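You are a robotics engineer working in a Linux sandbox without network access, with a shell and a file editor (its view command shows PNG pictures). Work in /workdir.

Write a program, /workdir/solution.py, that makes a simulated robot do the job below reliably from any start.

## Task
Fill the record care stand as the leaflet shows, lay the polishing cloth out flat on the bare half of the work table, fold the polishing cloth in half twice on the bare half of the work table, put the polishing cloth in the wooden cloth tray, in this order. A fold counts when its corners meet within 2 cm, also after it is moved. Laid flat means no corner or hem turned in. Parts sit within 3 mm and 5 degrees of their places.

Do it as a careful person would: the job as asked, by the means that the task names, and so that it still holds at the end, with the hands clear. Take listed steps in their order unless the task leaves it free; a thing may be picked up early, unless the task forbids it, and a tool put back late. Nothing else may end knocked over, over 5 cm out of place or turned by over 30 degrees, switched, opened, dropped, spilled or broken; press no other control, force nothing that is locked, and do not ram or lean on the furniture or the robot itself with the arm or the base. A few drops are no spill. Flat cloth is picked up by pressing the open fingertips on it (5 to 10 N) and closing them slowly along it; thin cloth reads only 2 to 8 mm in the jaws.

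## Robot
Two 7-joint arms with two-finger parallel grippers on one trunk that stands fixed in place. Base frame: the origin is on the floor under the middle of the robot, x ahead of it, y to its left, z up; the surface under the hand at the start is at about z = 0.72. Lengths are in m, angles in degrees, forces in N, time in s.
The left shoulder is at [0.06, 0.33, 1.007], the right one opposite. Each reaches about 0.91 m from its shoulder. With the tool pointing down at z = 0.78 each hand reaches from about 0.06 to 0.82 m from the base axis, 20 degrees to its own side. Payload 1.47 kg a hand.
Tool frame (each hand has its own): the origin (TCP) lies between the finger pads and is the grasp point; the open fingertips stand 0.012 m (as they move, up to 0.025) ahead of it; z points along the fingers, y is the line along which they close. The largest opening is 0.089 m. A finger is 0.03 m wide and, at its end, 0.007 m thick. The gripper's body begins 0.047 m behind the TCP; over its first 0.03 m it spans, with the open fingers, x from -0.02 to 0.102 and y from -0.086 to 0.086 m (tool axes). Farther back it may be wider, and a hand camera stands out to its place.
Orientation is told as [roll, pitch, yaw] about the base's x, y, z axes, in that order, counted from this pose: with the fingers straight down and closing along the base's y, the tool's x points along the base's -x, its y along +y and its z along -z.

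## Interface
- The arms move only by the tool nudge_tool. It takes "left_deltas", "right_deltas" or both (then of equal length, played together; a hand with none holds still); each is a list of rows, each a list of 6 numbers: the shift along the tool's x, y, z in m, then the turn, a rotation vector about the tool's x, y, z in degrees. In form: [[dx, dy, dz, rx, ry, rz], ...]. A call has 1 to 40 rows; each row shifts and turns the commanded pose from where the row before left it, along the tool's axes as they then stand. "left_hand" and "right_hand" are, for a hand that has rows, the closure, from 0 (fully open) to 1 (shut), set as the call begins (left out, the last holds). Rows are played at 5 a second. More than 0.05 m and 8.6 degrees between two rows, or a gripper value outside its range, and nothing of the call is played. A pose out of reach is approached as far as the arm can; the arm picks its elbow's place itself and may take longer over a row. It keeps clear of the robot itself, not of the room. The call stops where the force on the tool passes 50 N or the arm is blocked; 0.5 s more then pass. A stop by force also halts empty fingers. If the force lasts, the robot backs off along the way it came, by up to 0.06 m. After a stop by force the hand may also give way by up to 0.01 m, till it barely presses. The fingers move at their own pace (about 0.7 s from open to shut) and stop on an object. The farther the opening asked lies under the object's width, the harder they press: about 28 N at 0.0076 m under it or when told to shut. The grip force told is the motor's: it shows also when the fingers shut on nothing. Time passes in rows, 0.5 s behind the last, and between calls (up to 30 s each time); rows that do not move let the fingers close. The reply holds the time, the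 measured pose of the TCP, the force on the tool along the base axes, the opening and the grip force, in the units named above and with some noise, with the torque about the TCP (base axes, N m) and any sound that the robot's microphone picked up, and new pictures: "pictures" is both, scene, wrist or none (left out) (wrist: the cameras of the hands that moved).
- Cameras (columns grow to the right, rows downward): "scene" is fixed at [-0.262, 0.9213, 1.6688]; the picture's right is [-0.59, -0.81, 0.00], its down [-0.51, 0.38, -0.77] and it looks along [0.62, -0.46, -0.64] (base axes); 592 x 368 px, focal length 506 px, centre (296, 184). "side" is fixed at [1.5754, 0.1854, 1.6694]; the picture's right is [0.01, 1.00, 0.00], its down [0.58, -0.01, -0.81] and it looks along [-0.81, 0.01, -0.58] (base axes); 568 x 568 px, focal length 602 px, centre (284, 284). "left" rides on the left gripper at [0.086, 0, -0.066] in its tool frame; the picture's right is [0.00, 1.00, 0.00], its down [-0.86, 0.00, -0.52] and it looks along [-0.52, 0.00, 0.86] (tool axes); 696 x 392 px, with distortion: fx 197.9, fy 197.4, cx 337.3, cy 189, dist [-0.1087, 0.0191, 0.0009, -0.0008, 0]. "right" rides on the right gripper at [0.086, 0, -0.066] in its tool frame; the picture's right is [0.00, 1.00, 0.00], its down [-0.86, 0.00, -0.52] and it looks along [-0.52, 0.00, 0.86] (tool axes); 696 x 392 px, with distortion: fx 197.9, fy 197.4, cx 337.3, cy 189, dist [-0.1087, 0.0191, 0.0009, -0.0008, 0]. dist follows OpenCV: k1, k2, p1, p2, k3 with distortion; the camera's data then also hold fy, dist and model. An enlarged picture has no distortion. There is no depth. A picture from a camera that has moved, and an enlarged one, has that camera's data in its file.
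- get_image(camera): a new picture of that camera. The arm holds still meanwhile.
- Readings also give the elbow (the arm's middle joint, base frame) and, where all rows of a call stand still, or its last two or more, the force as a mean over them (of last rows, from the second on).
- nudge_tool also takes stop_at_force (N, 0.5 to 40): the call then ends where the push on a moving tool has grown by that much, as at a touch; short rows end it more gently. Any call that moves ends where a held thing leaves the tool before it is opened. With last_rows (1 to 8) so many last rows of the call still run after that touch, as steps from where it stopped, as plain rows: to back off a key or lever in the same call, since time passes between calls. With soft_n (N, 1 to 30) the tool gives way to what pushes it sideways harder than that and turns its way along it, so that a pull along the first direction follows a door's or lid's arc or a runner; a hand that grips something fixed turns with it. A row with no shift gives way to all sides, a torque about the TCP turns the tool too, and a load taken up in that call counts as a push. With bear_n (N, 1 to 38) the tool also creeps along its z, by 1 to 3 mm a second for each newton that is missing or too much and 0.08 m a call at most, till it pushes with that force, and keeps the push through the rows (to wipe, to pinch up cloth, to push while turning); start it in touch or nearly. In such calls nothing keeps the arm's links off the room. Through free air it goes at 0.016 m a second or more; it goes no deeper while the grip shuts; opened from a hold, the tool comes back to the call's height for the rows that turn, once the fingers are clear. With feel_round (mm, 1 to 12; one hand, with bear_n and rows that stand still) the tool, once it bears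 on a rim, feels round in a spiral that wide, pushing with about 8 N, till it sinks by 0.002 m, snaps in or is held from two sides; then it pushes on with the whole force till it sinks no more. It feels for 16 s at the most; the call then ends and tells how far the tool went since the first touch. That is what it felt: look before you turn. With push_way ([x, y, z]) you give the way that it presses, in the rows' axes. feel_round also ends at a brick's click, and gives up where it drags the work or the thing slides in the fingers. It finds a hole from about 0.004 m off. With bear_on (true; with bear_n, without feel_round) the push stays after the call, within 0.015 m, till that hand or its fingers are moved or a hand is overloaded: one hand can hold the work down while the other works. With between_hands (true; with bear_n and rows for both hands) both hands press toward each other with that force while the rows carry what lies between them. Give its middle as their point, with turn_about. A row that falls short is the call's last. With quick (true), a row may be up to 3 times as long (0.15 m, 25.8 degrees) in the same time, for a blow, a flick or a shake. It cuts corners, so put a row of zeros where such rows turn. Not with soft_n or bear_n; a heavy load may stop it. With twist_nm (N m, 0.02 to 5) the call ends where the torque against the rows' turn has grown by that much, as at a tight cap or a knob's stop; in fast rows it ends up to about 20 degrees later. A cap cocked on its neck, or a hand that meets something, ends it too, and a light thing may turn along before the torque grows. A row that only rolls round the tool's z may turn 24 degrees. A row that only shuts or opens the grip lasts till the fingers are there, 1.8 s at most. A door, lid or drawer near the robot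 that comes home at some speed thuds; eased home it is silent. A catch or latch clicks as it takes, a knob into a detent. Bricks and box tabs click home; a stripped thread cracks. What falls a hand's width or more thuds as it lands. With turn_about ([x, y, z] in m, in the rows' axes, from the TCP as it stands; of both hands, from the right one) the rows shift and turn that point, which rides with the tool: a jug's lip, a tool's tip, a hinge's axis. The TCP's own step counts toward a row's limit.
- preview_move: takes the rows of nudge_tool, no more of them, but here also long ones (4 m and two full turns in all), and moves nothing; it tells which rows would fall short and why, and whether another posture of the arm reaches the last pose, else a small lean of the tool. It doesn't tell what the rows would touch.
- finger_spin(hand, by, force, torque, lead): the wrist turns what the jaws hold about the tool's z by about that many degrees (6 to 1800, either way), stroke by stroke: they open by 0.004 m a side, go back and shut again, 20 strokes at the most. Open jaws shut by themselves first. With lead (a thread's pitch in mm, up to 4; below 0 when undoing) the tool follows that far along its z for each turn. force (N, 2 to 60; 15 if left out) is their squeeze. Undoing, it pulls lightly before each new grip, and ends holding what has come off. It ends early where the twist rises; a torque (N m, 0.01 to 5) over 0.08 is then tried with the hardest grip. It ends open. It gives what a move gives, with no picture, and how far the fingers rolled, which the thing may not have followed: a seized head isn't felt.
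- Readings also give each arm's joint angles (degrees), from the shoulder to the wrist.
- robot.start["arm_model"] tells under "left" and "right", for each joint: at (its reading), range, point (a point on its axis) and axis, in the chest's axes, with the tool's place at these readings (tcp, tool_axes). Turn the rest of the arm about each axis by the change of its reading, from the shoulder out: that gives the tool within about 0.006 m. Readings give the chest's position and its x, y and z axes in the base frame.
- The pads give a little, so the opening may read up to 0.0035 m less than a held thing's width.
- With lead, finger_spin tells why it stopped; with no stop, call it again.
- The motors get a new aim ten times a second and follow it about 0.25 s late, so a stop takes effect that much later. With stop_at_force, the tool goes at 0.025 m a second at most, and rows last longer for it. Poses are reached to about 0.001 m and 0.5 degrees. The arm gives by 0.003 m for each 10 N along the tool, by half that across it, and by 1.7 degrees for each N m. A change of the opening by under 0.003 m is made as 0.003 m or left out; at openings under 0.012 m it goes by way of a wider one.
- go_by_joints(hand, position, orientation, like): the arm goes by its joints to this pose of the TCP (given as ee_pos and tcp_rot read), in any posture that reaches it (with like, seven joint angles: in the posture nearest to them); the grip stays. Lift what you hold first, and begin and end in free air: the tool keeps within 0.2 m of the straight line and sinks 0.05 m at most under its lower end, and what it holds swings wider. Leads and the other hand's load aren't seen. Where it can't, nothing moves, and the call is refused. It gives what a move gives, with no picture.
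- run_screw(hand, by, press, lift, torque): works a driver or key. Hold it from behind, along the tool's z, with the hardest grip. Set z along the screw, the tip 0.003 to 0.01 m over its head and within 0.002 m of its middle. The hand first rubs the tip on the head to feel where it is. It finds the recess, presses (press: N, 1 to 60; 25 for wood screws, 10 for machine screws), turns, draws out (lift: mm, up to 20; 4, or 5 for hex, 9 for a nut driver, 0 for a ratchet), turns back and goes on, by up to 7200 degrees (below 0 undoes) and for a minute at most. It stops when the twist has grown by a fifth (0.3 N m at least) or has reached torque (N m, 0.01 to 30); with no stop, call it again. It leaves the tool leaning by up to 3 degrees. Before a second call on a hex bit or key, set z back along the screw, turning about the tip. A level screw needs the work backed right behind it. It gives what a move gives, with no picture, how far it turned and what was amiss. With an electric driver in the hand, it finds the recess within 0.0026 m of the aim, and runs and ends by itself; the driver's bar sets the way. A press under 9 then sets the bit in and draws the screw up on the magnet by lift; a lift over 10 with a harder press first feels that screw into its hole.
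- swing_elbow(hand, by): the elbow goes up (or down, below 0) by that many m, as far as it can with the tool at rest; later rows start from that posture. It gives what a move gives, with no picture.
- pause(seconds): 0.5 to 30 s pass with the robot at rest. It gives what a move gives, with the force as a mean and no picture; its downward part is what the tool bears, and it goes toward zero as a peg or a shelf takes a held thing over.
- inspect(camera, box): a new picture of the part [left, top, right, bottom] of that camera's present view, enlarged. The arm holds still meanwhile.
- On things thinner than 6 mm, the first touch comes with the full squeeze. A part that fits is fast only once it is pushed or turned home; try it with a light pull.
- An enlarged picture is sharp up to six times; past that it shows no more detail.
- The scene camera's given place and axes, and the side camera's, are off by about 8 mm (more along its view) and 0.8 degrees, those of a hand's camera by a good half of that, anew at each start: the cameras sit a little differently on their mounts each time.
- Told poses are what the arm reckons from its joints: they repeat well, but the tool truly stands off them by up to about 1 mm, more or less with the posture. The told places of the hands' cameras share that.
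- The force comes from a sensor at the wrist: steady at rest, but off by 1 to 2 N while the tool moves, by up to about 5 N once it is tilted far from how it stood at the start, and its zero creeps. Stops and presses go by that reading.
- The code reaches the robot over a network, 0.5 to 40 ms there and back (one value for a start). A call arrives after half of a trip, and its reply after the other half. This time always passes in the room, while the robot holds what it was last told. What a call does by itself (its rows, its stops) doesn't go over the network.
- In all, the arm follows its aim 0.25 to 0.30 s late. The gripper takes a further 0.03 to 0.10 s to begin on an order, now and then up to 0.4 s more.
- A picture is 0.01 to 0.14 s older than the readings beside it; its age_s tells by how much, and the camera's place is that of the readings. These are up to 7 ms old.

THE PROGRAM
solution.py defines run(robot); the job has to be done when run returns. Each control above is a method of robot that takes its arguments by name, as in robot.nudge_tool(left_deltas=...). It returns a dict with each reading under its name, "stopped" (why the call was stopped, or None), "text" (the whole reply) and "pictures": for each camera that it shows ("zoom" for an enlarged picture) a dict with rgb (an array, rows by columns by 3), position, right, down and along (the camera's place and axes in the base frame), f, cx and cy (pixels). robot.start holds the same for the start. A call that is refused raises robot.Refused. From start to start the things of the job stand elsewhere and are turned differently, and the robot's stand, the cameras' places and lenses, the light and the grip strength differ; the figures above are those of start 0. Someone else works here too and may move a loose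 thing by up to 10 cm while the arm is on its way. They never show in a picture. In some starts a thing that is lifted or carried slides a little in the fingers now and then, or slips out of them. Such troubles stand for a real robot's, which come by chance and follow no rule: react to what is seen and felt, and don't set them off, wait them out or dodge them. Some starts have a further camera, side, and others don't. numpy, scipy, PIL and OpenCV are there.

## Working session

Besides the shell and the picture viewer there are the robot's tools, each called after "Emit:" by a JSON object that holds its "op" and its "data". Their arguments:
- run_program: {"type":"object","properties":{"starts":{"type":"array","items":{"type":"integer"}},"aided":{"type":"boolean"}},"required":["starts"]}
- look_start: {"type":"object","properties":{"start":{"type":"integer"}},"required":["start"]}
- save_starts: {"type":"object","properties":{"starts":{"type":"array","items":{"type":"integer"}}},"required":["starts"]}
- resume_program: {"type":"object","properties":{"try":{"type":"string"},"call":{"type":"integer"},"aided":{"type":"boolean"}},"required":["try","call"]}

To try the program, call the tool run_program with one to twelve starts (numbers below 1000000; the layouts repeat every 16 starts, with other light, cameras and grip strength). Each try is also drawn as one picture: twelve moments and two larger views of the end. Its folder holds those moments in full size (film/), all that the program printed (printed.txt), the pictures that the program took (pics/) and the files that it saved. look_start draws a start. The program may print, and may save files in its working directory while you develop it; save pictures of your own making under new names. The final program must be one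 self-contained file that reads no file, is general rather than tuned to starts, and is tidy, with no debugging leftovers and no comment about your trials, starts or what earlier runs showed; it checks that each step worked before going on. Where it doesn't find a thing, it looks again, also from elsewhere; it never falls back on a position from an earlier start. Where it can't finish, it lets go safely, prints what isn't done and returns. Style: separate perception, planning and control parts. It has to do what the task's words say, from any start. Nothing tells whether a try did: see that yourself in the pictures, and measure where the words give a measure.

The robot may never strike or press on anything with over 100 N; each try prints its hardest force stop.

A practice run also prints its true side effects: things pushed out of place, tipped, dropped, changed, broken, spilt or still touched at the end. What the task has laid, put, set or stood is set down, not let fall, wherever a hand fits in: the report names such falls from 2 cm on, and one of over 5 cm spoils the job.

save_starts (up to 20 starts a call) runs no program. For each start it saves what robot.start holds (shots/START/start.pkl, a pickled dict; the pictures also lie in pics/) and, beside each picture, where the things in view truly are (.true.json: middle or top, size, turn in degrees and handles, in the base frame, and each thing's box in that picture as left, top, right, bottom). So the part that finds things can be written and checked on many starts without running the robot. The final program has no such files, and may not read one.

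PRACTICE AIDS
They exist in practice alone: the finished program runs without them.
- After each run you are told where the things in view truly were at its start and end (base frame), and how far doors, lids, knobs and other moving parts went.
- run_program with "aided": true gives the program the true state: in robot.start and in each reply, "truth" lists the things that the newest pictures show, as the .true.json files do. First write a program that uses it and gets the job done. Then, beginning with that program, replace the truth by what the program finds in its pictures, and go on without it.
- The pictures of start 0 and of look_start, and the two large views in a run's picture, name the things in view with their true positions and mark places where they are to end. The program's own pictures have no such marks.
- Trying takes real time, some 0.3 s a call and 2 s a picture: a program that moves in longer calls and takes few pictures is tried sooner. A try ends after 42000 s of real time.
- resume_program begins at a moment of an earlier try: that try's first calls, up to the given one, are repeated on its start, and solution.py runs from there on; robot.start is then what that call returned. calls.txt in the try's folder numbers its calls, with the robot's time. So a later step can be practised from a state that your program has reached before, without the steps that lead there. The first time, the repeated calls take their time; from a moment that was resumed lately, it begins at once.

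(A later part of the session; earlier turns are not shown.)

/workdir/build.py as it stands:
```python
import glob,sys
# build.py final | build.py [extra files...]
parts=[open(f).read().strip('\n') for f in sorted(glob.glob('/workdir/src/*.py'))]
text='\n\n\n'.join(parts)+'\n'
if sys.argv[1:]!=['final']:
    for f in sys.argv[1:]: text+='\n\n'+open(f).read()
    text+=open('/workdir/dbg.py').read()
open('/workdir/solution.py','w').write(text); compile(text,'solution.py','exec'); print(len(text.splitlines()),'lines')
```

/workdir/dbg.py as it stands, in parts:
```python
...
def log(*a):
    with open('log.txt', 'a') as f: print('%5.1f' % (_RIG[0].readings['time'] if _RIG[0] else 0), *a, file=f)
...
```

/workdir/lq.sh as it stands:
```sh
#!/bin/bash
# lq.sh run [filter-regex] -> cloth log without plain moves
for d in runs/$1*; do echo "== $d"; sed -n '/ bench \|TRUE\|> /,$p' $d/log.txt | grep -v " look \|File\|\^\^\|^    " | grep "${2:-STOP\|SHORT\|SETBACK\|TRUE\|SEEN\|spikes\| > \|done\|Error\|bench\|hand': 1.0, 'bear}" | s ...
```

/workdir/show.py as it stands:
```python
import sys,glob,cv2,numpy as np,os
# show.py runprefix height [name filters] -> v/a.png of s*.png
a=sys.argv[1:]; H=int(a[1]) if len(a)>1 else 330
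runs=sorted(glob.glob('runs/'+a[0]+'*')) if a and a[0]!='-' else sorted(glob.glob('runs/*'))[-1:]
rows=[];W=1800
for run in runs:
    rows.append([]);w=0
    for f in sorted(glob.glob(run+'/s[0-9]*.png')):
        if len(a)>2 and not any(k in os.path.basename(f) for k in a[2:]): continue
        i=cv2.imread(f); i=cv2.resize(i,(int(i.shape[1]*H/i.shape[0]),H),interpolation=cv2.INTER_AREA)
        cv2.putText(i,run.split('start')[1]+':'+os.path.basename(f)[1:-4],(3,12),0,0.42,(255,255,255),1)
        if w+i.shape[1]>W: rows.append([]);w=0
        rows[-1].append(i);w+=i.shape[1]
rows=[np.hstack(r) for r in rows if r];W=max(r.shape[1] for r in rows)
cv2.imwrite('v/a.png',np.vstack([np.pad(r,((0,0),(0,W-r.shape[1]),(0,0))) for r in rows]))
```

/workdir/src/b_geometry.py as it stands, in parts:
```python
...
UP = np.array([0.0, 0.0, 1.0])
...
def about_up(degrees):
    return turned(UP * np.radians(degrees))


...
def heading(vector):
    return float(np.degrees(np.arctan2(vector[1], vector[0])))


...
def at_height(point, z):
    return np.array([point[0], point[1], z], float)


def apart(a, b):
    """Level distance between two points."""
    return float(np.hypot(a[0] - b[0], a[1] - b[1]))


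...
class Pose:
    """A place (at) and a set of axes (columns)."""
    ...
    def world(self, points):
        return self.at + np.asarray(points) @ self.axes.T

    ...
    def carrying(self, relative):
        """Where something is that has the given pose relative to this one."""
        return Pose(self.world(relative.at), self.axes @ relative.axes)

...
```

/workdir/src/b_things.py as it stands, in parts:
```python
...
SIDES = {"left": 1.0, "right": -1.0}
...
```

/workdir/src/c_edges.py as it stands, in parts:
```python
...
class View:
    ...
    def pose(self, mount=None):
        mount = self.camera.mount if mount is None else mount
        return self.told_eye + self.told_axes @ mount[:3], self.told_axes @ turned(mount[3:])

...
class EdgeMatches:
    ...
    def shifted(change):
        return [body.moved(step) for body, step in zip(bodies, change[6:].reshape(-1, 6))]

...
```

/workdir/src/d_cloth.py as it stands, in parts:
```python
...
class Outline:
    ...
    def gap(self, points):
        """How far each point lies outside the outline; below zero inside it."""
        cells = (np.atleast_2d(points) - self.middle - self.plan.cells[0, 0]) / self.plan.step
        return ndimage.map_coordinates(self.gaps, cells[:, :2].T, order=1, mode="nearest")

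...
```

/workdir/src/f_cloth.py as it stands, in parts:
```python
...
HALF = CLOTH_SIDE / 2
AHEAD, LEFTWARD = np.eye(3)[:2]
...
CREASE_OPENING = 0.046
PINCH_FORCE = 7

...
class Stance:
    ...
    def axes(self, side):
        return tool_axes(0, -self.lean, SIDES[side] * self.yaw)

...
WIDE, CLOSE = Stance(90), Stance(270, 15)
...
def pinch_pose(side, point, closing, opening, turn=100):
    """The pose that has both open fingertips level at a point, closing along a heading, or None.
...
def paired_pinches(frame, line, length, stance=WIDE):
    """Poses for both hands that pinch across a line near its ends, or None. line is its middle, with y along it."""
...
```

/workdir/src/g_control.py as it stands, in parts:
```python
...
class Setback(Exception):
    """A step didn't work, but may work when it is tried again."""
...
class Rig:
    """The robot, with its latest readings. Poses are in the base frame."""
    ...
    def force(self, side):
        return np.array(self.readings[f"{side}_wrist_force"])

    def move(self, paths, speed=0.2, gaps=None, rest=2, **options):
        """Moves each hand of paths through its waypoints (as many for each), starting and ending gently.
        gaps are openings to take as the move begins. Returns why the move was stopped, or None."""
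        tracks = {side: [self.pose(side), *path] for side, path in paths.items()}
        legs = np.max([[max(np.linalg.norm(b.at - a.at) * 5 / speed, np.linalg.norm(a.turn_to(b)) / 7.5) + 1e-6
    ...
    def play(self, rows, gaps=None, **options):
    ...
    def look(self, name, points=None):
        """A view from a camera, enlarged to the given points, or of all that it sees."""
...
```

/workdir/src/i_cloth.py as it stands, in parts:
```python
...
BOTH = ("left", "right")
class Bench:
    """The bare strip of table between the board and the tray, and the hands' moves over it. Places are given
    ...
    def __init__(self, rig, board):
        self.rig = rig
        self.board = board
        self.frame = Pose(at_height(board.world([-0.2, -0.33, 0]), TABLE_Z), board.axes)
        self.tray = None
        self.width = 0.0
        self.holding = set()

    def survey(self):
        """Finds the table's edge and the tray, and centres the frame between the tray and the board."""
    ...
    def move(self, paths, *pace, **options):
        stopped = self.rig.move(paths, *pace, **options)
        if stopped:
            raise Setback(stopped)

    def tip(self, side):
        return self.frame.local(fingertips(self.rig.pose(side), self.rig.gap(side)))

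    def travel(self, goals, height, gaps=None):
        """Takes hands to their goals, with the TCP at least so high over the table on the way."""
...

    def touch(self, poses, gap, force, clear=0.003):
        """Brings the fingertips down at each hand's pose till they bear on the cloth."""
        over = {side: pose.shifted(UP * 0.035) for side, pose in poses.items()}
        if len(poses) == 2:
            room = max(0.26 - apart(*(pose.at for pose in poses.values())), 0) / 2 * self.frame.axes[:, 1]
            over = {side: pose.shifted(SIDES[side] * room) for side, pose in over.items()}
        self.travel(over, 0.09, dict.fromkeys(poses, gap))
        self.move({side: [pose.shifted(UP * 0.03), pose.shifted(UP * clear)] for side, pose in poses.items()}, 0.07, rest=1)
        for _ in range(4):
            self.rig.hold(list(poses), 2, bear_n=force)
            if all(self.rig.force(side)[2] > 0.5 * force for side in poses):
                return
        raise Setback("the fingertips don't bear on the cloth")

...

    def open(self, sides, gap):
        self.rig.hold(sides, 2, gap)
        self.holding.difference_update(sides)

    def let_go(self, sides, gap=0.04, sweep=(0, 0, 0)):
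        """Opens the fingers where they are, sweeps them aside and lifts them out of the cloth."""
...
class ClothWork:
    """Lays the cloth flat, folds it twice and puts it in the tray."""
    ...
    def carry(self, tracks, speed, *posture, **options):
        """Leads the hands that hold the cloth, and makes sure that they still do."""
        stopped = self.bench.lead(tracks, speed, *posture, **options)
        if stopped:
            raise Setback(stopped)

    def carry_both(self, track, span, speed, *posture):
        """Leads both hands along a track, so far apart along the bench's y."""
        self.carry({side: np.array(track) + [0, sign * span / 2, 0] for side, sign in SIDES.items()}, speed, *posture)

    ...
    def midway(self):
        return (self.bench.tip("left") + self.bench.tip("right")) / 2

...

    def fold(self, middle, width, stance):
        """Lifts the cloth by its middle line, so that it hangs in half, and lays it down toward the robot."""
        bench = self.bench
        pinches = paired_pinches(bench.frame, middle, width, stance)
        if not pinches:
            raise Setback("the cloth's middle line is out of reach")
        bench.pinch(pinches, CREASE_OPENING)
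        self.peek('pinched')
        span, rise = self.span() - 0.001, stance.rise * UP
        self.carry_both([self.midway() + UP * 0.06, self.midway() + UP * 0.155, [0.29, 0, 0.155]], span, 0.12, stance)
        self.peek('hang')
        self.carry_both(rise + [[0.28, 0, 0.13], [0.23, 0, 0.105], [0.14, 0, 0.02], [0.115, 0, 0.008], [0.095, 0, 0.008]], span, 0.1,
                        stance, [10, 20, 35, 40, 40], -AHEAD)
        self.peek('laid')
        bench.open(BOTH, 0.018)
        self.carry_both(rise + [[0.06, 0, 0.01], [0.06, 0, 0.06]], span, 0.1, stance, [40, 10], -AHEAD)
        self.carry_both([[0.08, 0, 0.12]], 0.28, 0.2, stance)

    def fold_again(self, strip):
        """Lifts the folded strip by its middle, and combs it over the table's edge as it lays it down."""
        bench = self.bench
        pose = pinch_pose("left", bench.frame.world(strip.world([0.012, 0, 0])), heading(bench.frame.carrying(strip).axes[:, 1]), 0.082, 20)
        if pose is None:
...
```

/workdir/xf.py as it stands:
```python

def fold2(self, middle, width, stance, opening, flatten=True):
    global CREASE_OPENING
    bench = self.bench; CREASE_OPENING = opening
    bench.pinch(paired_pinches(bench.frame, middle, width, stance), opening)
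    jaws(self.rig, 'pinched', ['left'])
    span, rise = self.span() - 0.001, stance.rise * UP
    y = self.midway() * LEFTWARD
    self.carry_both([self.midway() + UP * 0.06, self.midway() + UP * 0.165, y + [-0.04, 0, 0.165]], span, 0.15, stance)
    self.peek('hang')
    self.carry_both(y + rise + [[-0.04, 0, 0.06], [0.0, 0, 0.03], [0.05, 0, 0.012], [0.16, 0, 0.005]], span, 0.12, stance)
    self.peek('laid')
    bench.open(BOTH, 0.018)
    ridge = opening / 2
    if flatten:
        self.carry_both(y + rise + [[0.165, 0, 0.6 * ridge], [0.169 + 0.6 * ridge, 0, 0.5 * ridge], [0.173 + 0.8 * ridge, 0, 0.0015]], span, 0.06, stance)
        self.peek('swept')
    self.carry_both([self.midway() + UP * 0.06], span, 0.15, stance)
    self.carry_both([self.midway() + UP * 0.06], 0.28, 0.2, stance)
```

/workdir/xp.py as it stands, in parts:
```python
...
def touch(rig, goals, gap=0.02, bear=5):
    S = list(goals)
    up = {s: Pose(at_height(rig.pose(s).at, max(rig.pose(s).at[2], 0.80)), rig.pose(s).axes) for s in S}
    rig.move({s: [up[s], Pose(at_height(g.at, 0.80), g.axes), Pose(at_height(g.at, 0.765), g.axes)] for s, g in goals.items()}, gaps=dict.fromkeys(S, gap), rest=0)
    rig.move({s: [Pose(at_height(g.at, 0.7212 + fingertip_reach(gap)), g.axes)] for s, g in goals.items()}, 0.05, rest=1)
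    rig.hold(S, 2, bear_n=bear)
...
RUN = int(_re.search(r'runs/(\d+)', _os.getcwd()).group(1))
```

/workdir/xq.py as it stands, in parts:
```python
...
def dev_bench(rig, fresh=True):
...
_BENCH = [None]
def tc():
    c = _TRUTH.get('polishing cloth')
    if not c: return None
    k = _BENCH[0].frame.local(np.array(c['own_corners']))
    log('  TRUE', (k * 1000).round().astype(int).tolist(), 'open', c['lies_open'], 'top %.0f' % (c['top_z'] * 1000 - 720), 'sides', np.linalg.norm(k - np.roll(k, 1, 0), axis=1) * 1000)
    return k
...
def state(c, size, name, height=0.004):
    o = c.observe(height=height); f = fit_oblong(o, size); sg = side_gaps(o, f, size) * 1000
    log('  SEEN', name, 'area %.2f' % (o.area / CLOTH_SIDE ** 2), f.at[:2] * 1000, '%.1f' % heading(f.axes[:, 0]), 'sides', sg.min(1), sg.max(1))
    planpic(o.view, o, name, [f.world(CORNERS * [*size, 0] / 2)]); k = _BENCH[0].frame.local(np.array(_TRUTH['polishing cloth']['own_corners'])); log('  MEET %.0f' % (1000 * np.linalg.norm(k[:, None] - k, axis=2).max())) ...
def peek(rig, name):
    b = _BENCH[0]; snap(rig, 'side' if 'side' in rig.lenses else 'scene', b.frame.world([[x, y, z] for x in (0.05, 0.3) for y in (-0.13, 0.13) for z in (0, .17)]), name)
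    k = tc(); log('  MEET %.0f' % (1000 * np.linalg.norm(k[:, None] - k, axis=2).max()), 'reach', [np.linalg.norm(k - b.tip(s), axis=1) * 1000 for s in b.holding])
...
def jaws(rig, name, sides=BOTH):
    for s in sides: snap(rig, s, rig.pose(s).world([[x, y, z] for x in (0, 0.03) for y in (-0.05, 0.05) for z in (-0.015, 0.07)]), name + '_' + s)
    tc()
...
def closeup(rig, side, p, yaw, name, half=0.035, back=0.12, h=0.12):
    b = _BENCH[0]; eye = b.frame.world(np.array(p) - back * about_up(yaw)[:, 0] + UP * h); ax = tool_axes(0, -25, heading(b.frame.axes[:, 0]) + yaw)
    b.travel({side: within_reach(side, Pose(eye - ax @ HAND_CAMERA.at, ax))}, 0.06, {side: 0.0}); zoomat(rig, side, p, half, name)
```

Emit:
{"op": "resume_program", "data": {"try": "047_start8", "call": 110, "aided": true}}

```text
start 8: the program ran to its end; ended at 281 s after 16 calls; force stops 0; side effects: none; picture: runs/048_start8/film.png
truly, at the start (base frame, m): record wash bottle middle [0.53, 0.565, 0.8], turned -90.0 degrees; stylus fluid vial middle [0.45, 0.385, 0.78], turned -90.0 degrees; record weight middle [0.525, 0.48, 0.766], turned -90.0 degrees; single adaptor middle [0.448, 0.446, 0.754], turned -90.0 degrees; velvet record brush middle [0.447, 0.546, 0.763], turned -86.0 degrees; bubble level middle [0.52, 0.395, 0.757], turned -90.0 degrees; polishing cloth middle [0.554, 0.185, 0.742], its own corners [[0.574, 0.163, 0.721], [0.636, 0.118, 0.725], [0.55, 0.224, 0.721], [0.448, 0.206, 0.721]], 21% lying open; bare half of the work table top [0.65, 0.41, 0.72], turned -90.0 degrees; tray top [0.509, -0.18, 0.725], turned -92.0 degrees; wooden cloth tray middle [0.509, -0.18, 0.731], turned -92.0 degrees; cream care board middle [0.565, 0.48, 0.734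], turned -90.0 degrees
truly, at the end (base frame, m): record wash bottle middle [0.53, 0.565, 0.8], turned -90.0 degrees; stylus fluid vial middle [0.45, 0.385, 0.78], turned -90.0 degrees; record weight middle [0.525, 0.48, 0.766], turned -90.0 degrees; single adaptor middle [0.448, 0.446, 0.754], turned -90.0 degrees; velvet record brush middle [0.447, 0.546, 0.763], turned -86.0 degrees; bubble level middle [0.52, 0.395, 0.757], turned -90.0 degrees; polishing cloth middle [0.483, 0.13, 0.723], its own corners [[0.403, 0.201, 0.728], [0.42, 0.201, 0.721], [0.407, 0.2, 0.721], [0.404, 0.202, 0.724]], 26% lying open; bare half of the work table top [0.65, 0.41, 0.72], turned -90.0 degrees; tray top [0.509, -0.18, 0.725], turned -92.0 degrees; wooden cloth tray middle [0.509, -0.18, 0.731], turned -92.0 degrees
truly, parts that move: badge die slide slides from 0 (shut) to 100 (open) mm: 0 at the start, 0 to 0 on the way, 0 at the end; badge press plunger slides from 0 (shut) to 31 (open) mm: -0 at the start, -0 to -0 on the way, -0 at the end
```

Emit:
{"op": "resume_program", "data": {"try": "047_start8", "call": 110, "aided": true}}

```text
start 8: the program ran to its end; ended at 251 s after 7 calls; force stops 0; side effects: none; picture: runs/049_start8/film.png
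truly, at the start (base frame, m): record wash bottle middle [0.53, 0.565, 0.8], turned -90.0 degrees; stylus fluid vial middle [0.45, 0.385, 0.78], turned -90.0 degrees; record weight middle [0.525, 0.48, 0.766], turned -90.0 degrees; single adaptor middle [0.448, 0.446, 0.754], turned -90.0 degrees; velvet record brush middle [0.447, 0.546, 0.763], turned -86.0 degrees; bubble level middle [0.52, 0.395, 0.757], turned -90.0 degrees; polishing cloth middle [0.554, 0.185, 0.742], its own corners [[0.574, 0.163, 0.721], [0.636, 0.118, 0.725], [0.55, 0.224, 0.721], [0.448, 0.206, 0.721]], 21% lying open; bare half of the work table top [0.65, 0.41, 0.72], turned -90.0 degrees; tray top [0.509, -0.18, 0.725], turned -92.0 degrees; wooden cloth tray middle [0.509, -0.18, 0.731], turned -92.0 degrees; cream care board middle [0.565, 0.48, 0.734], turned -90.0 degrees
truly, at the end (base frame, m): record wash bottle middle [0.53, 0.565, 0.8], turned -90.0 degrees; stylus fluid vial middle [0.45, 0.385, 0.78], turned -90.0 degrees; record weight middle [0.525, 0.48, 0.766], turned -90.0 degrees; single adaptor middle [0.448, 0.446, 0.754], turned -90.0 degrees; velvet record brush middle [0.447, 0.546, 0.763], turned -86.0 degrees; bubble level middle [0.52, 0.395, 0.757], turned -90.0 degrees; polishing cloth middle [0.551, 0.132, 0.722], its own corners [[0.399, 0.197, 0.726], [0.697, 0.212, 0.722], [0.699, 0.213, 0.721], [0.399, 0.197, 0.722]], 49% lying open; bare half of the work table top [0.65, 0.41, 0.72], turned -90.0 degrees; tray top [0.509, -0.18, 0.725], turned -92.0 degrees; wooden cloth tray middle [0.509, -0.18, 0.731], turned -92.0 degrees; cream care board middle [0.565, 0.48, 0.734], turned -90.0 degrees; record care stand middle [0.65, 0.48, 0.76], turned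 -90.0 degrees; leaflet middle [0.884, 0.372, 0.853], turned -76.0 degrees; pin badge middle [0.748, -0.259, 0.727], turned -97.0 degrees; badge die slide middle [0.909, -0.09, 0.742], slid to 0.0 (shut 0.0, open 0.1); badge press plunger middle [0.92, -0.09, 0.857], slid to -0.0 (shut 0.0, open 0.031)
truly, parts that move: badge die slide slides from 0 (shut) to 100 (open) mm: 0 at the start, 0 to 0 on the way, 0 at the end; badge press plunger slides from 0 (shut) to 31 (open) mm: -0 at the start, -0 to -0 on the way, -0 at the end
^^^^^^^^
  File "solution.py", line 1515, in move
    raise Setback(stopped)
<run_path>.Setback: stopped in row 2 (left hand): the held thing left the tool; the commanded pose is now the measured one
```

```bash
cd /workdir && ./lq.sh 04[89] "STOP\|SHORT\|SETBACK\|TRUE\|SEEN\|MEET\|done\|Error\|hand': 1.0, 'bear"; python show.py 04[89] 260
```

```text
== runs/048_start8
234.7 TRUE [[22, 49, 6], [331, 67, 2], [332, 68, 1], [21, 50, 1]] open 0.51 top 7 sides [ 5.2 309.5 1.7 311.5]
251.8 #5 nudge 2 {'bear_n': 9} l [549.9 180.7 748.9] [ 0.4 -15 -86.8] gap 4.3 g28 r [556.2 75.2 748.9] [ -0.3 -15 93.3] gap 4.3 g28 
251.8 TRUE [[57, 46, 6], [294, 60, 2], [304, 60, 1], [56, 48, 2]] open 0.4 top 36 sides [ 4.6 237.4 10 248.2]
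255.8 TRUE [[-66, 50, 37], [-24, 62, 49], [-41, 66, 32], [-56, 53, 34]] open 0.07 top 189 sides [10.9 45.3 24.4 19.9]
255.8 MEET 45 reach [[169.4, 169.1, 182.5, 172.5]), [127.7, 117.4, 133.6, 129.5])]
259.9 TRUE [[35, 55, 7], [52, 55, 1], [39, 53, 1], [36, 55, 3]] open 0.23 top 39 sides [ 4.1 18 13.2 4.1]
259.9 MEET 18 reach [[173.6, 162 , 169.5, 172.9]), [128 , 111.7, 123.9, 127.1])]
280.7 SEEN fold2 area 0.25 [110.6 -20 ] 1.8 sides [-1.9 -4 -3.3 -3 ] [1.5 4.9 4.8 1.1]
280.7 TRUE [[33, 54, 8], [50, 54, 1], [37, 53, 1], [34, 55, 4]] open 0.26 top 23 sides [ 4.2 18.4 13 4.7]
280.7 MEET 18
280.7 done real 312
== runs/049_start8
234.7 TRUE [[22, 49, 6], [331, 67, 2], [332, 68, 1], [21, 50, 1]] open 0.51 top 7 sides [ 5.2 309.5 1.7 311.5]
249.9 TRUE [[34, 51, 6], [327, 68, 2], [329, 68, 1], [33, 52, 2]] open 0.48 top 18 sides [ 4.2 293.5 2.2 296.4]
250.9 #7 nudge 2 l [547.6 179.2 749.8] [ 0.1 -15 -86.7] gap 67.2 g0 r [554.2 73.6 746.9] [ 0 -14.8 93.3] gap 65.2 g0 STOP stopped in row 2 (left hand): the held thing left the tool; 
250.9 done real 66
```

View /workdir/v/a.png

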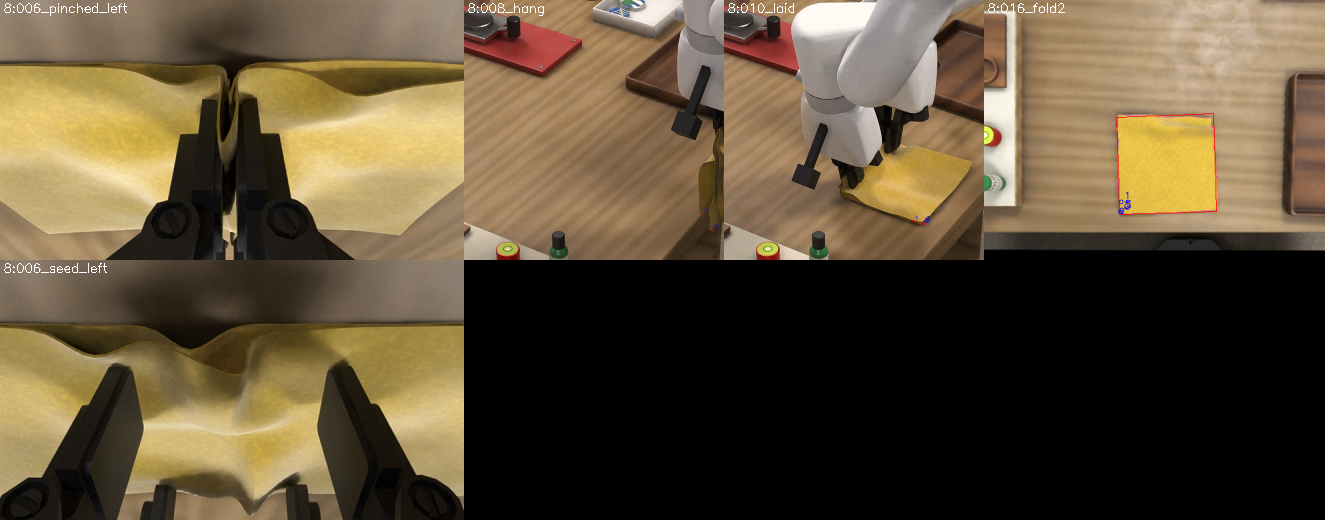

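```bash
cd /workdir
cat >> xf.py <<'EOF'
def true_strip():
    k = tc(); a, b = (k[0] + k[3]) / 2, (k[1] + k[2]) / 2; ax = about_up(heading(b - a))
    return Pose(at_height((a + b) / 2 - ax[:, 1] * HALF / 2, 0), ax)
def ft(rig, tag):
    out = {}
    for s in BOTH:
        ax = rig.pose(s).axes; t = np.array(rig.readings[s + '_wrist_torque']) @ ax; out[s] = t
        log('  FT', tag, s, 'F', rig.force(s) @ ax, 'T(mNm)', t * 1000, 'roll %.2f' % np.degrees(np.arcsin(ax[2, 1])), 'gap %.1f' % (rig.gap(s) * 1000))
    return out
EOF
cat > e1.py <<'EOF'
def run(robot):
    global PINCH_FORCE, CREASE_OPENING
    rig = Rig(robot); b = dev_bench(rig, False)
    c = ClothWork(rig, b)
    f = true_strip()
    _h = rig.hold; first = [1]
    def hold(*a, **k):
        if first[0]: first[0] = 0; _h(list(BOTH), 2); hold.zero = ft(rig, 'free')
        return _h(*a, **k)
    rig.hold = hold
    b.touch(paired_pinches(b.frame, f, HALF, CLOSE), 0.046, 10, 0.005)
    for _ in range(3):
        t = ft(rig, 'bear')
        rig.play({s: [[0, 0, 0, float(np.clip((t[s] - hold.zero[s])[0] * 3.0, -1, 1)), 0, 0], [0.0] * 6, [0.0] * 6] for s in BOTH}, bear_n=10)
    ft(rig, 'level')
    for g in (0.036, 0.024):
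        rig.hold(list(BOTH), 2, g, bear_n=10); ft(rig, 'closing'); jaws(rig, 'c%d' % (g * 1000), ['left'])
    rig.hold(list(BOTH), 2, 0.0, bear_n=10); ft(rig, 'shut'); jaws(rig, 'shut')
EOF
python build.py xp.py xq.py xf.py e1.py
```

```text
2024 lines
```

Emit:
{"op": "resume_program", "data": {"try": "047_start8", "call": 110, "aided": true}}

```text
start 8: the program ran to its end; ended at 262 s after 16 calls; force stops 0; side effects: rc cloth is still touched; picture: runs/050_start8/film.png
truly, at the start (base frame, m): record wash bottle middle [0.53, 0.565, 0.8], turned -90.0 degrees; stylus fluid vial middle [0.45, 0.385, 0.78], turned -90.0 degrees; record weight middle [0.525, 0.48, 0.766], turned -90.0 degrees; single adaptor middle [0.448, 0.446, 0.754], turned -90.0 degrees; velvet record brush middle [0.447, 0.546, 0.763], turned -86.0 degrees; bubble level middle [0.52, 0.395, 0.757], turned -90.0 degrees; polishing cloth middle [0.554, 0.185, 0.742], its own corners [[0.574, 0.163, 0.721], [0.636, 0.118, 0.725], [0.55, 0.224, 0.721], [0.448, 0.206, 0.721]], 21% lying open; bare half of the work table top [0.65, 0.41, 0.72], turned -90.0 degrees; tray top [0.509, -0.18, 0.725], turned -92.0 degrees; wooden cloth tray middle [0.509, -0.18, 0.731], turned -92.0 degrees; cream care board middle [0.565, 0.48, 0.734], turned -90.0 degrees
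truly, at the end (base frame, m): record wash bottle middle [0.53, 0.565, 0.8], turned -90.0 degrees; stylus fluid vial middle [0.45, 0.385, 0.78], turned -90.0 degrees; record weight middle [0.525, 0.48, 0.766], turned -90.0 degrees; single adaptor middle [0.448, 0.446, 0.754], turned -90.0 degrees; velvet record brush middle [0.447, 0.546, 0.763], turned -86.0 degrees; bubble level middle [0.52, 0.395, 0.757], turned -90.0 degrees; polishing cloth middle [0.553, 0.132, 0.722], its own corners [[0.413, 0.194, 0.727], [0.685, 0.212, 0.721], [0.69, 0.211, 0.721], [0.413, 0.196, 0.722]], 45% lying open; bare half of the work table top [0.65, 0.41, 0.72], turned -90.0 degrees; tray top [0.509, -0.18, 0.725], turned -92.0 degrees; wooden cloth tray middle [0.509, -0.18, 0.731], turned -92.0 degrees; cream care board middle [0.565, 0.48, 0.734], turned -90.0 degrees; record care stand middle [0.65, 0.48, 0.76], turned -90.0 degrees; leaflet middle [0.884, 0.372, 0.853], turned -76.0 degrees; pin badge middle [0.748, -0.259, 0.727], turned -97.0 degrees; badge die slide middle [0.909, -0.09, 0.742], slid to 0.0 (shut 0.0, open 0.1); badge press plunger middle [0.92, -0.09, 0.857], slid to -0.0 (shut 0.0, open 0.031)
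truly, parts that move: badge die slide slides from 0 (shut) to 100 (open) mm: 0 at the start, 0 to 0 on the way, 0 at the end; badge press plunger slides from 0 (shut) to 31 (open) mm: -0 at the start, -0 to -0 on the way, -0 at the end
```

```bash
cd /workdir && ./lq.sh 050 "STOP\|SHORT\|SETBACK\|TRUE\|SEEN\|MEET\|done\|Error\|FT"; python show.py 050 260
```

```text
== runs/050_start8
234.7 TRUE [[22, 49, 6], [331, 67, 2], [332, 68, 1], [21, 50, 1]] open 0.51 top 7 sides [ 5.2 309.5 1.7 311.5]
247.7 FT free left F [-0.2 -0 -0.1] T(mNm) [ 1.6 60.4 -21.1] roll 0.00 gap 46.3
247.7 FT free right F [0.1 0 0.2] T(mNm) [ 3.7 -20 9.3] roll 0.10 gap 46.3
250.3 FT bear left F [-1 -0.6 -8.6] T(mNm) [ 73.7 74 -19.6] roll -0.19 gap 45.2
250.3 FT bear right F [-1.8 1.1 -9.8] T(mNm) [-186.1 88.4 61.3] roll -0.19 gap 46.1
251.4 FT bear left F [ -0.9 -1.3 -10.4] T(mNm) [121.5 136.5 -22 ] roll -0.19 gap 45.2
251.4 FT bear right F [ -1.7 0.6 -10.2] T(mNm) [-13.3 109.2 14 ] roll 0.00 gap 44.8
252.6 FT bear left F [-1.1 -0.4 -9.9] T(mNm) [ -5.6 109.9 0.9] roll -0.29 gap 44.8
252.6 FT bear right F [ -1.3 0.7 -10.1] T(mNm) [-9 79.3 23.2] roll 0.00 gap 44.8
253.8 FT level left F [-1.1 -0.2 -9.6] T(mNm) [ 16.3 110.9 5.4] roll -0.29 gap 44.8
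253.8 FT level right F [ -1.5 0.8 -10.2] T(mNm) [-3.1 99.8 11.2] roll 0.00 gap 44.8
254.9 FT closing left F [-2.3 -0.5 -9.4] T(mNm) [197 70.6 -63.1] roll -0.58 gap 35.6
254.9 FT closing right F [ -1.9 0.8 -10.2] T(mNm) [ 27.9 111.6 13.1] roll 0.00 gap 35.1
254.9 TRUE [[29, 49, 6], [332, 65, 2], [333, 66, 1], [29, 50, 2]] open 0.49 top 15 sides [ 4.1 303.4 1.7 304.4]
256.3 FT closing left F [-1.9 -0.9 -9.9] T(mNm) [191.1 50.1 -50.8] roll -0.39 gap 22.8
256.3 FT closing right F [ -3 0.5 -10.3] T(mNm) [ 6.6 100.4 8.6] roll 0.00 gap 23.7
256.3 TRUE [[34, 47, 6], [326, 65, 1], [331, 63, 1], [33, 48, 2]] open 0.47 top 19 sides [ 4.2 292.5 5.4 298.3]
262.1 FT shut left F [-2.3 -0.6 -9.4] T(mNm) [-7.1 89.8 -9.1] roll -0.39 gap 4.1
262.1 FT shut right F [ -2.8 0.5 -10.6] T(mNm) [-2.5 89.8 11.2] roll 0.10 gap 5.6
262.1 TRUE [[43, 47, 7], [315, 66, 1], [320, 65, 1], [43, 49, 2]] open 0.45 top 23 sides [ 5.4 272.7 5.1 277.4]
262.1 done real 190
```

View /workdir/v/a.png

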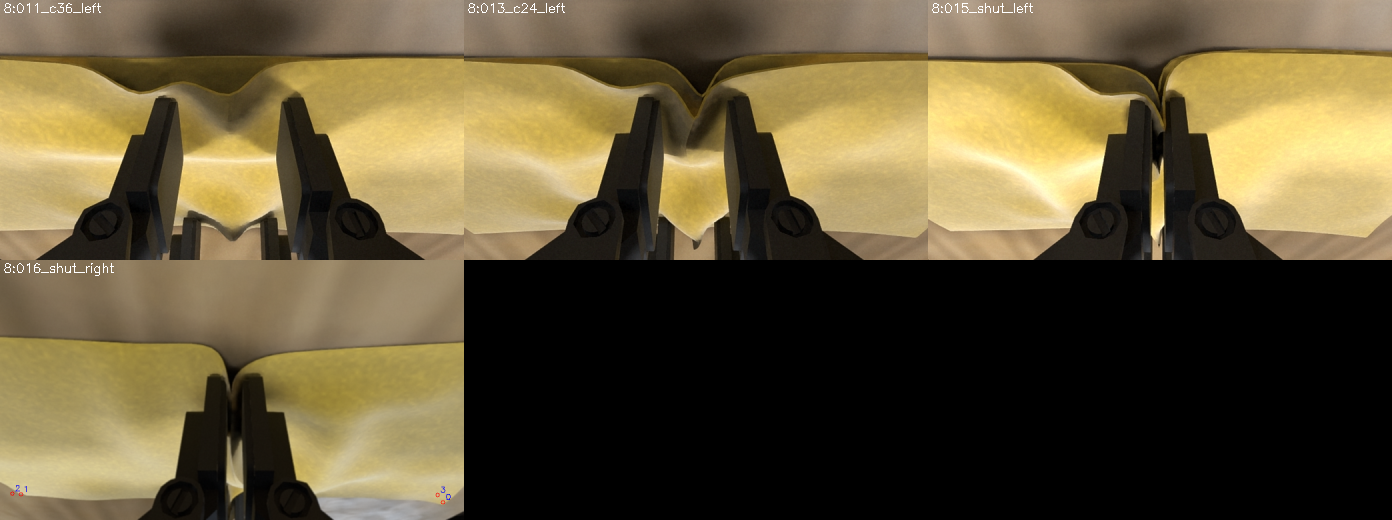

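```bash
cd /workdir
python - <<'EOF'
import re
p='/workdir/src/g_control.py'; s=open(p).read()
s=s.replace('''        return np.array(self.readings[f"{side}_wrist_force"])
''','''        return np.array(self.readings[f"{side}_wrist_force"])

    def torque(self, side):
        """The torque on the tool, about its own axes."""
        return np.array(self.readings[f"{side}_wrist_torque"]) @ self.pose(side).axes
''')
open(p,'w').write(s)
p='/workdir/src/i_cloth.py'; s=open(p).read()
a=s.index('    def touch(self'); b=s.index('    def open(self')
s=s[:a]+'''    def touch(self, poses, gap, force, clear=0.004):
        """Brings the fingertips down at each hand's pose till they bear on the cloth."""
        over = {side: pose.shifted(UP * 0.035) for side, pose in poses.items()}
        if len(poses) == 2:
            room = max(0.26 - apart(*(pose.at for pose in poses.values())), 0) / 2 * self.frame.axes[:, 1]
            over = {side: pose.shifted(SIDES[side] * room) for side, pose in over.items()}
        self.travel(over, 0.09, dict.fromkeys(poses, gap))
        self.move({side: [pose.shifted(UP * 0.03), pose.shifted(UP * clear)] for side, pose in poses.items()}, 0.07, rest=2)
        self.free_torques = {side: self.rig.torque(side) for side in poses}
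        self.bear(list(poses), force)

    def bear(self, sides, force):
        for _ in range(4):
            self.rig.hold(sides, 2, bear_n=force)
            if all(self.rig.force(side)[2] > 0.5 * force for side in sides):
                return
        raise Setback("the fingertips don't bear on the cloth")

    def imbalance(self, side):
        """The torque by which one fingertip bears more than the other."""
        return (self.rig.torque(side) - self.free_torques[side])[0]

    def level(self, sides, gap=None, spread=0.0):
        """Rolls hands that bear on the cloth so that both fingertips press alike. Meanwhile the fingers go to
        the opening gap, and the hands move apart by spread each."""
        rows = {side: [[*map(float, SIDES[side] * spread * self.frame.axes[:, 1] @ self.rig.pose(side).axes),
                        float(np.clip(3.0 * self.imbalance(side), -0.7, 0.7)), 0.0, 0.0], [0.0] * 6, [0.0] * 6] for side in sides}
        self.rig.play(rows, None if gap is None else dict.fromkeys(sides, gap), bear_n=PINCH_FORCE)

    def pinch(self, poses, opening, clear=0.004, spread=0.0):
        """Presses the open fingertips on the cloth and shuts them along it."""
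        sides = list(poses)
        self.touch(poses, opening, PINCH_FORCE, clear)
        self.level(sides, spread=spread)
        for _ in range(3):
            if max(abs(self.imbalance(side)) for side in sides) < 0.15 * PINCH_FORCE * opening:
                break
            self.level(sides)
        self.holding.update(sides)
        for gap in np.arange(opening - 0.008, 0.02, -0.008):
            self.level(sides, gap)
        self.level(sides, 0.0)
        if min(self.rig.gap(side) for side in sides) < 0.0013:
            raise Setback("the fingers have shut on nothing")

'''+s[b:]
s=s.replace("        self.holding = set()\n","        self.holding = set()\n        self.free_torques = {}\n")
a=s.index('    def fold(self')
s=s[:a]+'''    def fold(self, middle, width, stance):
        """Lifts the cloth by its middle line, so that it hangs in half, and combs it over the table's edge as it lays it down."""
        bench = self.bench
        pinches = paired_pinches(bench.frame, middle, width, stance)
        if not pinches:
            raise Setback("the cloth's middle line is out of reach")
        bench.pinch(pinches, CREASE_OPENING, spread=0.0003 + 0.3 * stance.rise)
        self.peek('pinched')
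        span, lane = self.span() - 0.001, self.midway() * LEFTWARD + stance.rise * UP
        self.carry_both([self.midway() + UP * 0.06, self.midway() + UP * 0.16, lane + [-0.04, 0, 0.16]], span, 0.15, stance)
        self.peek('hang')
        self.carry_both(lane + [[-0.04, 0, 0.06], [0.0, 0, 0.03], [0.05, 0, 0.012], [0.16, 0, 0.005]], span, 0.12, stance)
        self.peek('laid')
        bench.open(BOTH, 0.018)
        if stance is WIDE:
            self.carry_both(lane + [[0.165, 0, 0.014], [0.183, 0, 0.012], [0.191, 0, 0.0015]], span, 0.06, stance)
        self.carry({side: [bench.tip(side) + UP * 0.05, at_height(bench.tip(side) * AHEAD + lane + sign * 0.14 * LEFTWARD, 0.11)]
                    for side, sign in SIDES.items()}, 0.15, stance)

    def put_away(self, packet):
        """Takes the folded cloth by the crease that faces the tray and draws it over the rim into the tray."""
'''
open(p,'w').write(s)
EOF
sed -i 's/^PINCH_FORCE = 7/PINCH_FORCE = 10/' src/f_cloth.py
cat >> xf.py <<'EOF'
_lv = Bench.level
def _lv2(self, sides, *a, **k):
    _lv(self, sides, *a, **k); log('  LEVEL', *['%s %.0f gap %.1f' % (s[0], self.imbalance(s) * 1000, self.rig.gap(s) * 1000) for s in sides])
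Bench.level = _lv2
def _pk2(self, name):
    if name == 'pinched': jaws(self.rig, name, ['left'])
    else:
        self.rig.look('scene', _BENCH[0].frame.world([[0, 0, 0], [.3, .1, .1]])); k = tc(); log('  MEET %.0f' % (1000 * np.linalg.norm(k[:, None] - k, axis=2).max()), 'reach', [np.linalg.norm(k - self.bench.tip(s), axis=1) * 1000 for s in self.bench.holding])
ClothWork.peek = _pk2
EOF
cat > e1.py <<'EOF'
def run(robot):
    rig = Rig(robot); b = dev_bench(rig, False)
    c = ClothWork(rig, b)
    f = true_strip()
    c.fold(f.carrying(Pose([{51: 0, 52: 0.004}[RUN], 0, 0])), HALF, CLOSE)
    state(c, (HALF, HALF), 'fold2'); closeup(rig, 'left', [0.16, -0.02, 0], 60, 'flap', 0.06, 0.17, 0.14)
EOF
python build.py xp.py xq.py xf.py e1.py
```

```text
2030 lines
```

Emit:
{"op": "resume_program", "data": {"try": "047_start8", "call": 110, "aided": true}}

```text
start 8: the program ran to its end; ended at 287 s after 22 calls; force stops 0; side effects: none; picture: runs/051_start8/film.png
truly, at the start (base frame, m): record wash bottle middle [0.53, 0.565, 0.8], turned -90.0 degrees; stylus fluid vial middle [0.45, 0.385, 0.78], turned -90.0 degrees; record weight middle [0.525, 0.48, 0.766], turned -90.0 degrees; single adaptor middle [0.448, 0.446, 0.754], turned -90.0 degrees; velvet record brush middle [0.447, 0.546, 0.763], turned -86.0 degrees; bubble level middle [0.52, 0.395, 0.757], turned -90.0 degrees; polishing cloth middle [0.554, 0.185, 0.742], its own corners [[0.574, 0.163, 0.721], [0.636, 0.118, 0.725], [0.55, 0.224, 0.721], [0.448, 0.206, 0.721]], 21% lying open; bare half of the work table top [0.65, 0.41, 0.72], turned -90.0 degrees; tray top [0.509, -0.18, 0.725], turned -92.0 degrees; wooden cloth tray middle [0.509, -0.18, 0.731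], turned -92.0 degrees; cream care board middle [0.565, 0.48, 0.734], turned -90.0 degrees
truly, at the end (base frame, m): record wash bottle middle [0.53, 0.565, 0.8], turned -90.0 degrees; stylus fluid vial middle [0.45, 0.385, 0.78], turned -90.0 degrees; record weight middle [0.525, 0.48, 0.766], turned -90.0 degrees; single adaptor middle [0.448, 0.446, 0.754], turned -90.0 degrees; velvet record brush middle [0.447, 0.546, 0.763], turned -86.0 degrees; bubble level middle [0.52, 0.395, 0.757], turned -90.0 degrees; polishing cloth middle [0.454, 0.112, 0.725], its own corners [[0.388, 0.2, 0.723], [0.398, 0.198, 0.721], [0.339, 0.104, 0.709], [0.345, 0.117, 0.739]], 30% lying open; bare half of the work table top [0.65, 0.41, 0.72], turned -90.0 degrees; tray top [0.509, -0.18, 0.725], turned -92.0 degrees; wooden cloth tray middle [0.509, -0.18, 0.731], turned -92.0 degrees; cream care board middle [0.565, 0.48, 0.734], turned -90.0 degrees; pin badge middle [0.748, -0.259, 0.727], turned -97.0 degrees
truly, parts that move: badge die slide slides from 0 (shut) to 100 (open) mm: 0 at the start, 0 to 0 on the way, 0 at the end; badge press plunger slides from 0 (shut) to 31 (open) mm: -0 at the start, -0 to -0 on the way, -0 at the end
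```

Emit:
{"op": "resume_program", "data": {"try": "047_start8", "call": 110, "aided": true}}

```text
start 8: the program ran to its end; ended at 286 s after 21 calls; force stops 0; side effects: none; picture: runs/052_start8/film.png
truly, at the start (base frame, m): record wash bottle middle [0.53, 0.565, 0.8], turned -90.0 degrees; stylus fluid vial middle [0.45, 0.385, 0.78], turned -90.0 degrees; record weight middle [0.525, 0.48, 0.766], turned -90.0 degrees; single adaptor middle [0.448, 0.446, 0.754], turned -90.0 degrees; velvet record brush middle [0.447, 0.546, 0.763], turned -86.0 degrees; bubble level middle [0.52, 0.395, 0.757], turned -90.0 degrees; polishing cloth middle [0.554, 0.185, 0.742], its own corners [[0.574, 0.163, 0.721], [0.636, 0.118, 0.725], [0.55, 0.224, 0.721], [0.448, 0.206, 0.721]], 21% lying open; bare half of the work table top [0.65, 0.41, 0.72], turned -90.0 degrees; tray top [0.509, -0.18, 0.725], turned -92.0 degrees; wooden cloth tray middle [0.509, -0.18, 0.731], turned -92.0 degrees; cream care board middle [0.565, 0.48, 0.734], turned -90.0 degrees
truly, at the end (base frame, m): record wash bottle middle [0.53, 0.565, 0.8], turned -90.0 degrees; stylus fluid vial middle [0.45, 0.385, 0.78], turned -90.0 degrees; record weight middle [0.525, 0.48, 0.766], turned -90.0 degrees; single adaptor middle [0.448, 0.446, 0.754], turned -90.0 degrees; velvet record brush middle [0.447, 0.546, 0.763], turned -86.0 degrees; bubble level middle [0.52, 0.395, 0.757], turned -90.0 degrees; polishing cloth middle [0.469, 0.129, 0.723], its own corners [[0.388, 0.201, 0.727], [0.395, 0.195, 0.721], [0.392, 0.193, 0.721], [0.389, 0.201, 0.724]], 26% lying open; bare half of the work table top [0.65, 0.41, 0.72], turned -90.0 degrees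; tray top [0.509, -0.18, 0.725], turned -92.0 degrees; wooden cloth tray middle [0.509, -0.18, 0.731], turned -92.0 degrees; cream care board middle [0.565, 0.48, 0.734], turned -90.0 degrees; pin badge middle [0.748, -0.259, 0.727], turned -97.0 degrees
truly, parts that move: badge die slide slides from 0 (shut) to 100 (open) mm: 0 at the start, 0 to 0 on the way, 0 at the end; badge press plunger slides from 0 (shut) to 31 (open) mm: -0 at the start, -0 to -0 on the way, -0 at the end
```

```bash
cd /workdir && ./lq.sh 05[12] "STOP\|SHORT\|SETBACK\|TRUE\|SEEN\|MEET\|done\|Error\|LEVEL"; python show.py 05[12] 300
```

```text
== runs/051_start8
234.7 TRUE [[22, 49, 6], [331, 67, 2], [332, 68, 1], [21, 50, 1]] open 0.51 top 7 sides [ 5.2 309.5 1.7 311.5]
250.1 LEVEL l 212 gap 44.4 r -121 gap 46.8
251.3 LEVEL l 14 gap 44.0 r -64 gap 43.5
252.4 LEVEL l 191 gap 37.2 r -65 gap 35.1
253.6 LEVEL l 150 gap 26.7 r 31 gap 27.6
254.7 LEVEL l 141 gap 20.4 r -7 gap 20.0
255.9 LEVEL l -19 gap 4.1 r -25 gap 2.8
255.9 TRUE [[40, 47, 7], [315, 61, 1], [322, 60, 1], [39, 49, 2]] open 0.46 top 23 sides [ 5.5 275.4 7.1 283.2]
259.9 TRUE [[-66, 52, 17], [-51, 41, 15], [16, 5, 1], [-35, -33, -20]] open 0.1 top 175 sides [97.7 18.7 77.3 67 ]
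259.9 MEET 98 reach [[145.2, 144.1, 169 , 188.7]), [186.1, 179.3, 181.2, 180.8])]
263.9 TRUE [[19, 53, 3], [28, 51, 1], [-31, -44, -10], [-25, -30, 20]] open 0.28 top 27 sides [ 95.5 9.4 112.4 33.6]
263.9 MEET 112 reach [[143.9, 134.8, 204.9, 194 ]), [185.3, 177.3, 193 , 188.8])]
283.6 SEEN fold2 area 0.29 [ 97.6 -20.2] 1.8 sides [-37.3 -20.6 -3.1 -2.5] [0.8 3.2 6.5 1.5]
283.6 TRUE [[18, 53, 3], [28, 51, 1], [-31, -43, -11], [-25, -30, 19]] open 0.3 top 28 sides [ 94.8 10.4 111.6 33.2]
283.6 MEET 112
286.8 done real 278
== runs/052_start8
234.7 TRUE [[22, 49, 6], [331, 67, 2], [332, 68, 1], [21, 50, 1]] open 0.51 top 7 sides [ 5.2 309.5 1.7 311.5]
249.6 LEVEL l -34 gap 46.3 r -53 gap 46.8
250.8 LEVEL l -106 gap 36.0 r 41 gap 37.7
251.9 LEVEL l -95 gap 26.5 r -2 gap 28.4
253.1 LEVEL l -161 gap 20.0 r 25 gap 18.3
254.2 LEVEL l -10 gap 4.8 r 120 gap 6.0
254.2 TRUE [[44, 50, 6], [322, 59, 2], [325, 60, 1], [44, 51, 1]] open 0.45 top 18 sides [ 5.1 278.1 3.3 281.1]
258.2 TRUE [[-54, 63, 19], [-37, 50, 17], [-40, 52, 13], [-49, 59, 17]] open 0.05 top 173 sides [ 6.7 21.5 5.4 12.1]
258.2 MEET 21 reach [[191.6, 184 , 188.3, 190.1]), [145 , 144 , 148.2, 145.7])]
262.2 TRUE [[19, 54, 8], [25, 49, 1], [22, 47, 2], [19, 54, 4]] open 0.25 top 22 sides [ 4 10.5 3.7 7.9]
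262.2 MEET 10 reach [[184.7, 177.2, 178.1, 184.8]), [143.8, 137.4, 140 , 143.9])]
283.0 SEEN fold2 area 0.26 [ 97.3 -19.8] 3.0 sides [-2 -8 -4 -2.9] [0.7 0.8 5.8 0.3]
283.0 TRUE [[18, 54, 7], [25, 48, 1], [22, 46, 1], [19, 54, 4]] open 0.26 top 23 sides [ 3.2 11 3.6 9.1]
283.0 MEET 11
286.2 done real 303
```

View /workdir/v/a.png

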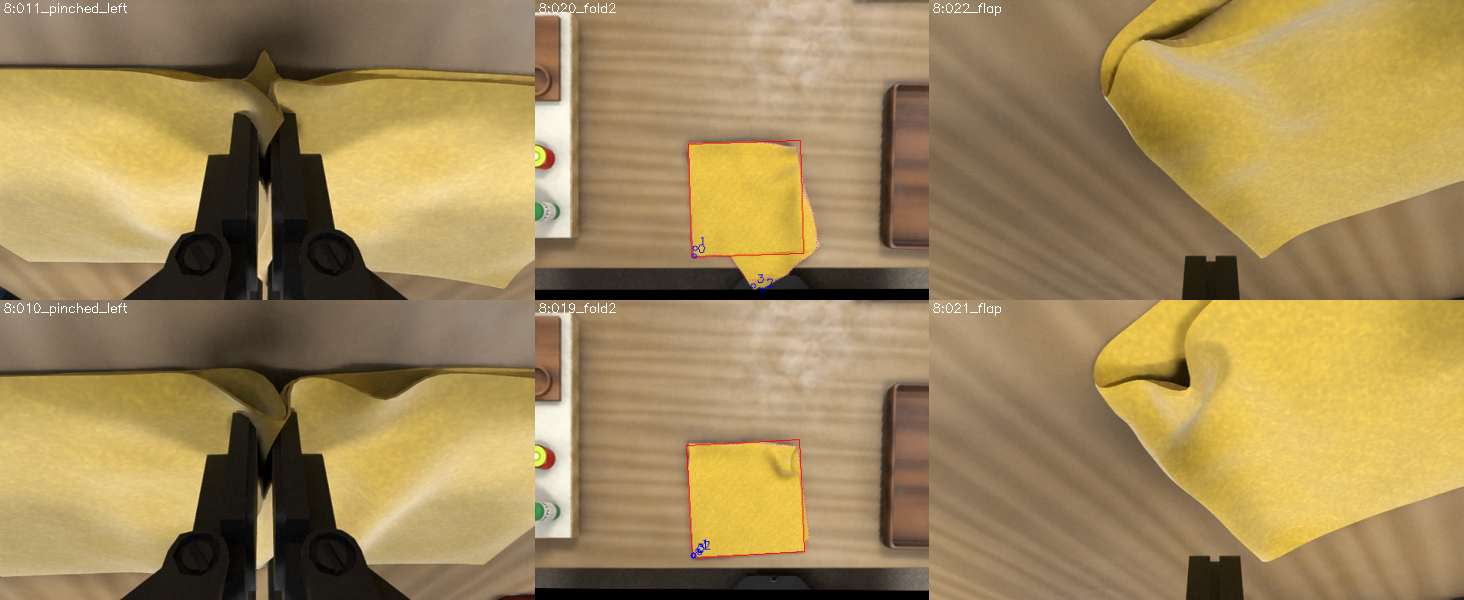

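```bash
cd /workdir
cat >> xf.py <<'EOF'
def true_strip0():
    k = tc(); a, b = (k[0] + k[3]) / 2, (k[1] + k[2]) / 2; ax = about_up(heading(b - a) - 90)
    return Pose(at_height((a + b) / 2, 0), ax)
def fold_one(self, hem, inset, off=0.0, opening=0.046, turn=170):
    bench = self.bench
    pose = pinch_pose("left", bench.frame.world(hem.world([inset, off, 0])), heading(bench.frame.carrying(hem).axes[:, 1]), opening, turn)
    bench.pinch({"left": pose}, opening); self.peek('pinched')
    self.carry({"left": [bench.tip("left") + UP * 0.16]}, 0.12); self.peek('up')
    self.carry({"left": [[0.06, -0.03, 0.16], [-0.04, -0.03, 0.16]]}, 0.15, WIDE); self.peek('hang')
    self.carry({"left": [[-0.04, -0.03, 0.06], [0.0, -0.03, 0.03], [0.05, -0.03, 0.012], [0.17, -0.03, 0.005]]}, 0.12, WIDE); self.peek('laid')
    bench.let_go(["left"], 0.018)
EOF
cat > e1.py <<'EOF'
def run(robot):
    rig = Rig(robot); b = dev_bench(rig, False)
    c = ClothWork(rig, b)
    fold_one(c, true_strip0(), {53: 0.078, 54: 0.052}[RUN])
    state(c, (HALF, HALF), 'fold2'); closeup(rig, 'left', [0.16, -0.02, 0], 60, 'flap', 0.06, 0.17, 0.14)
EOF
python build.py xp.py xq.py xf.py e1.py
```

```text
2040 lines
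```

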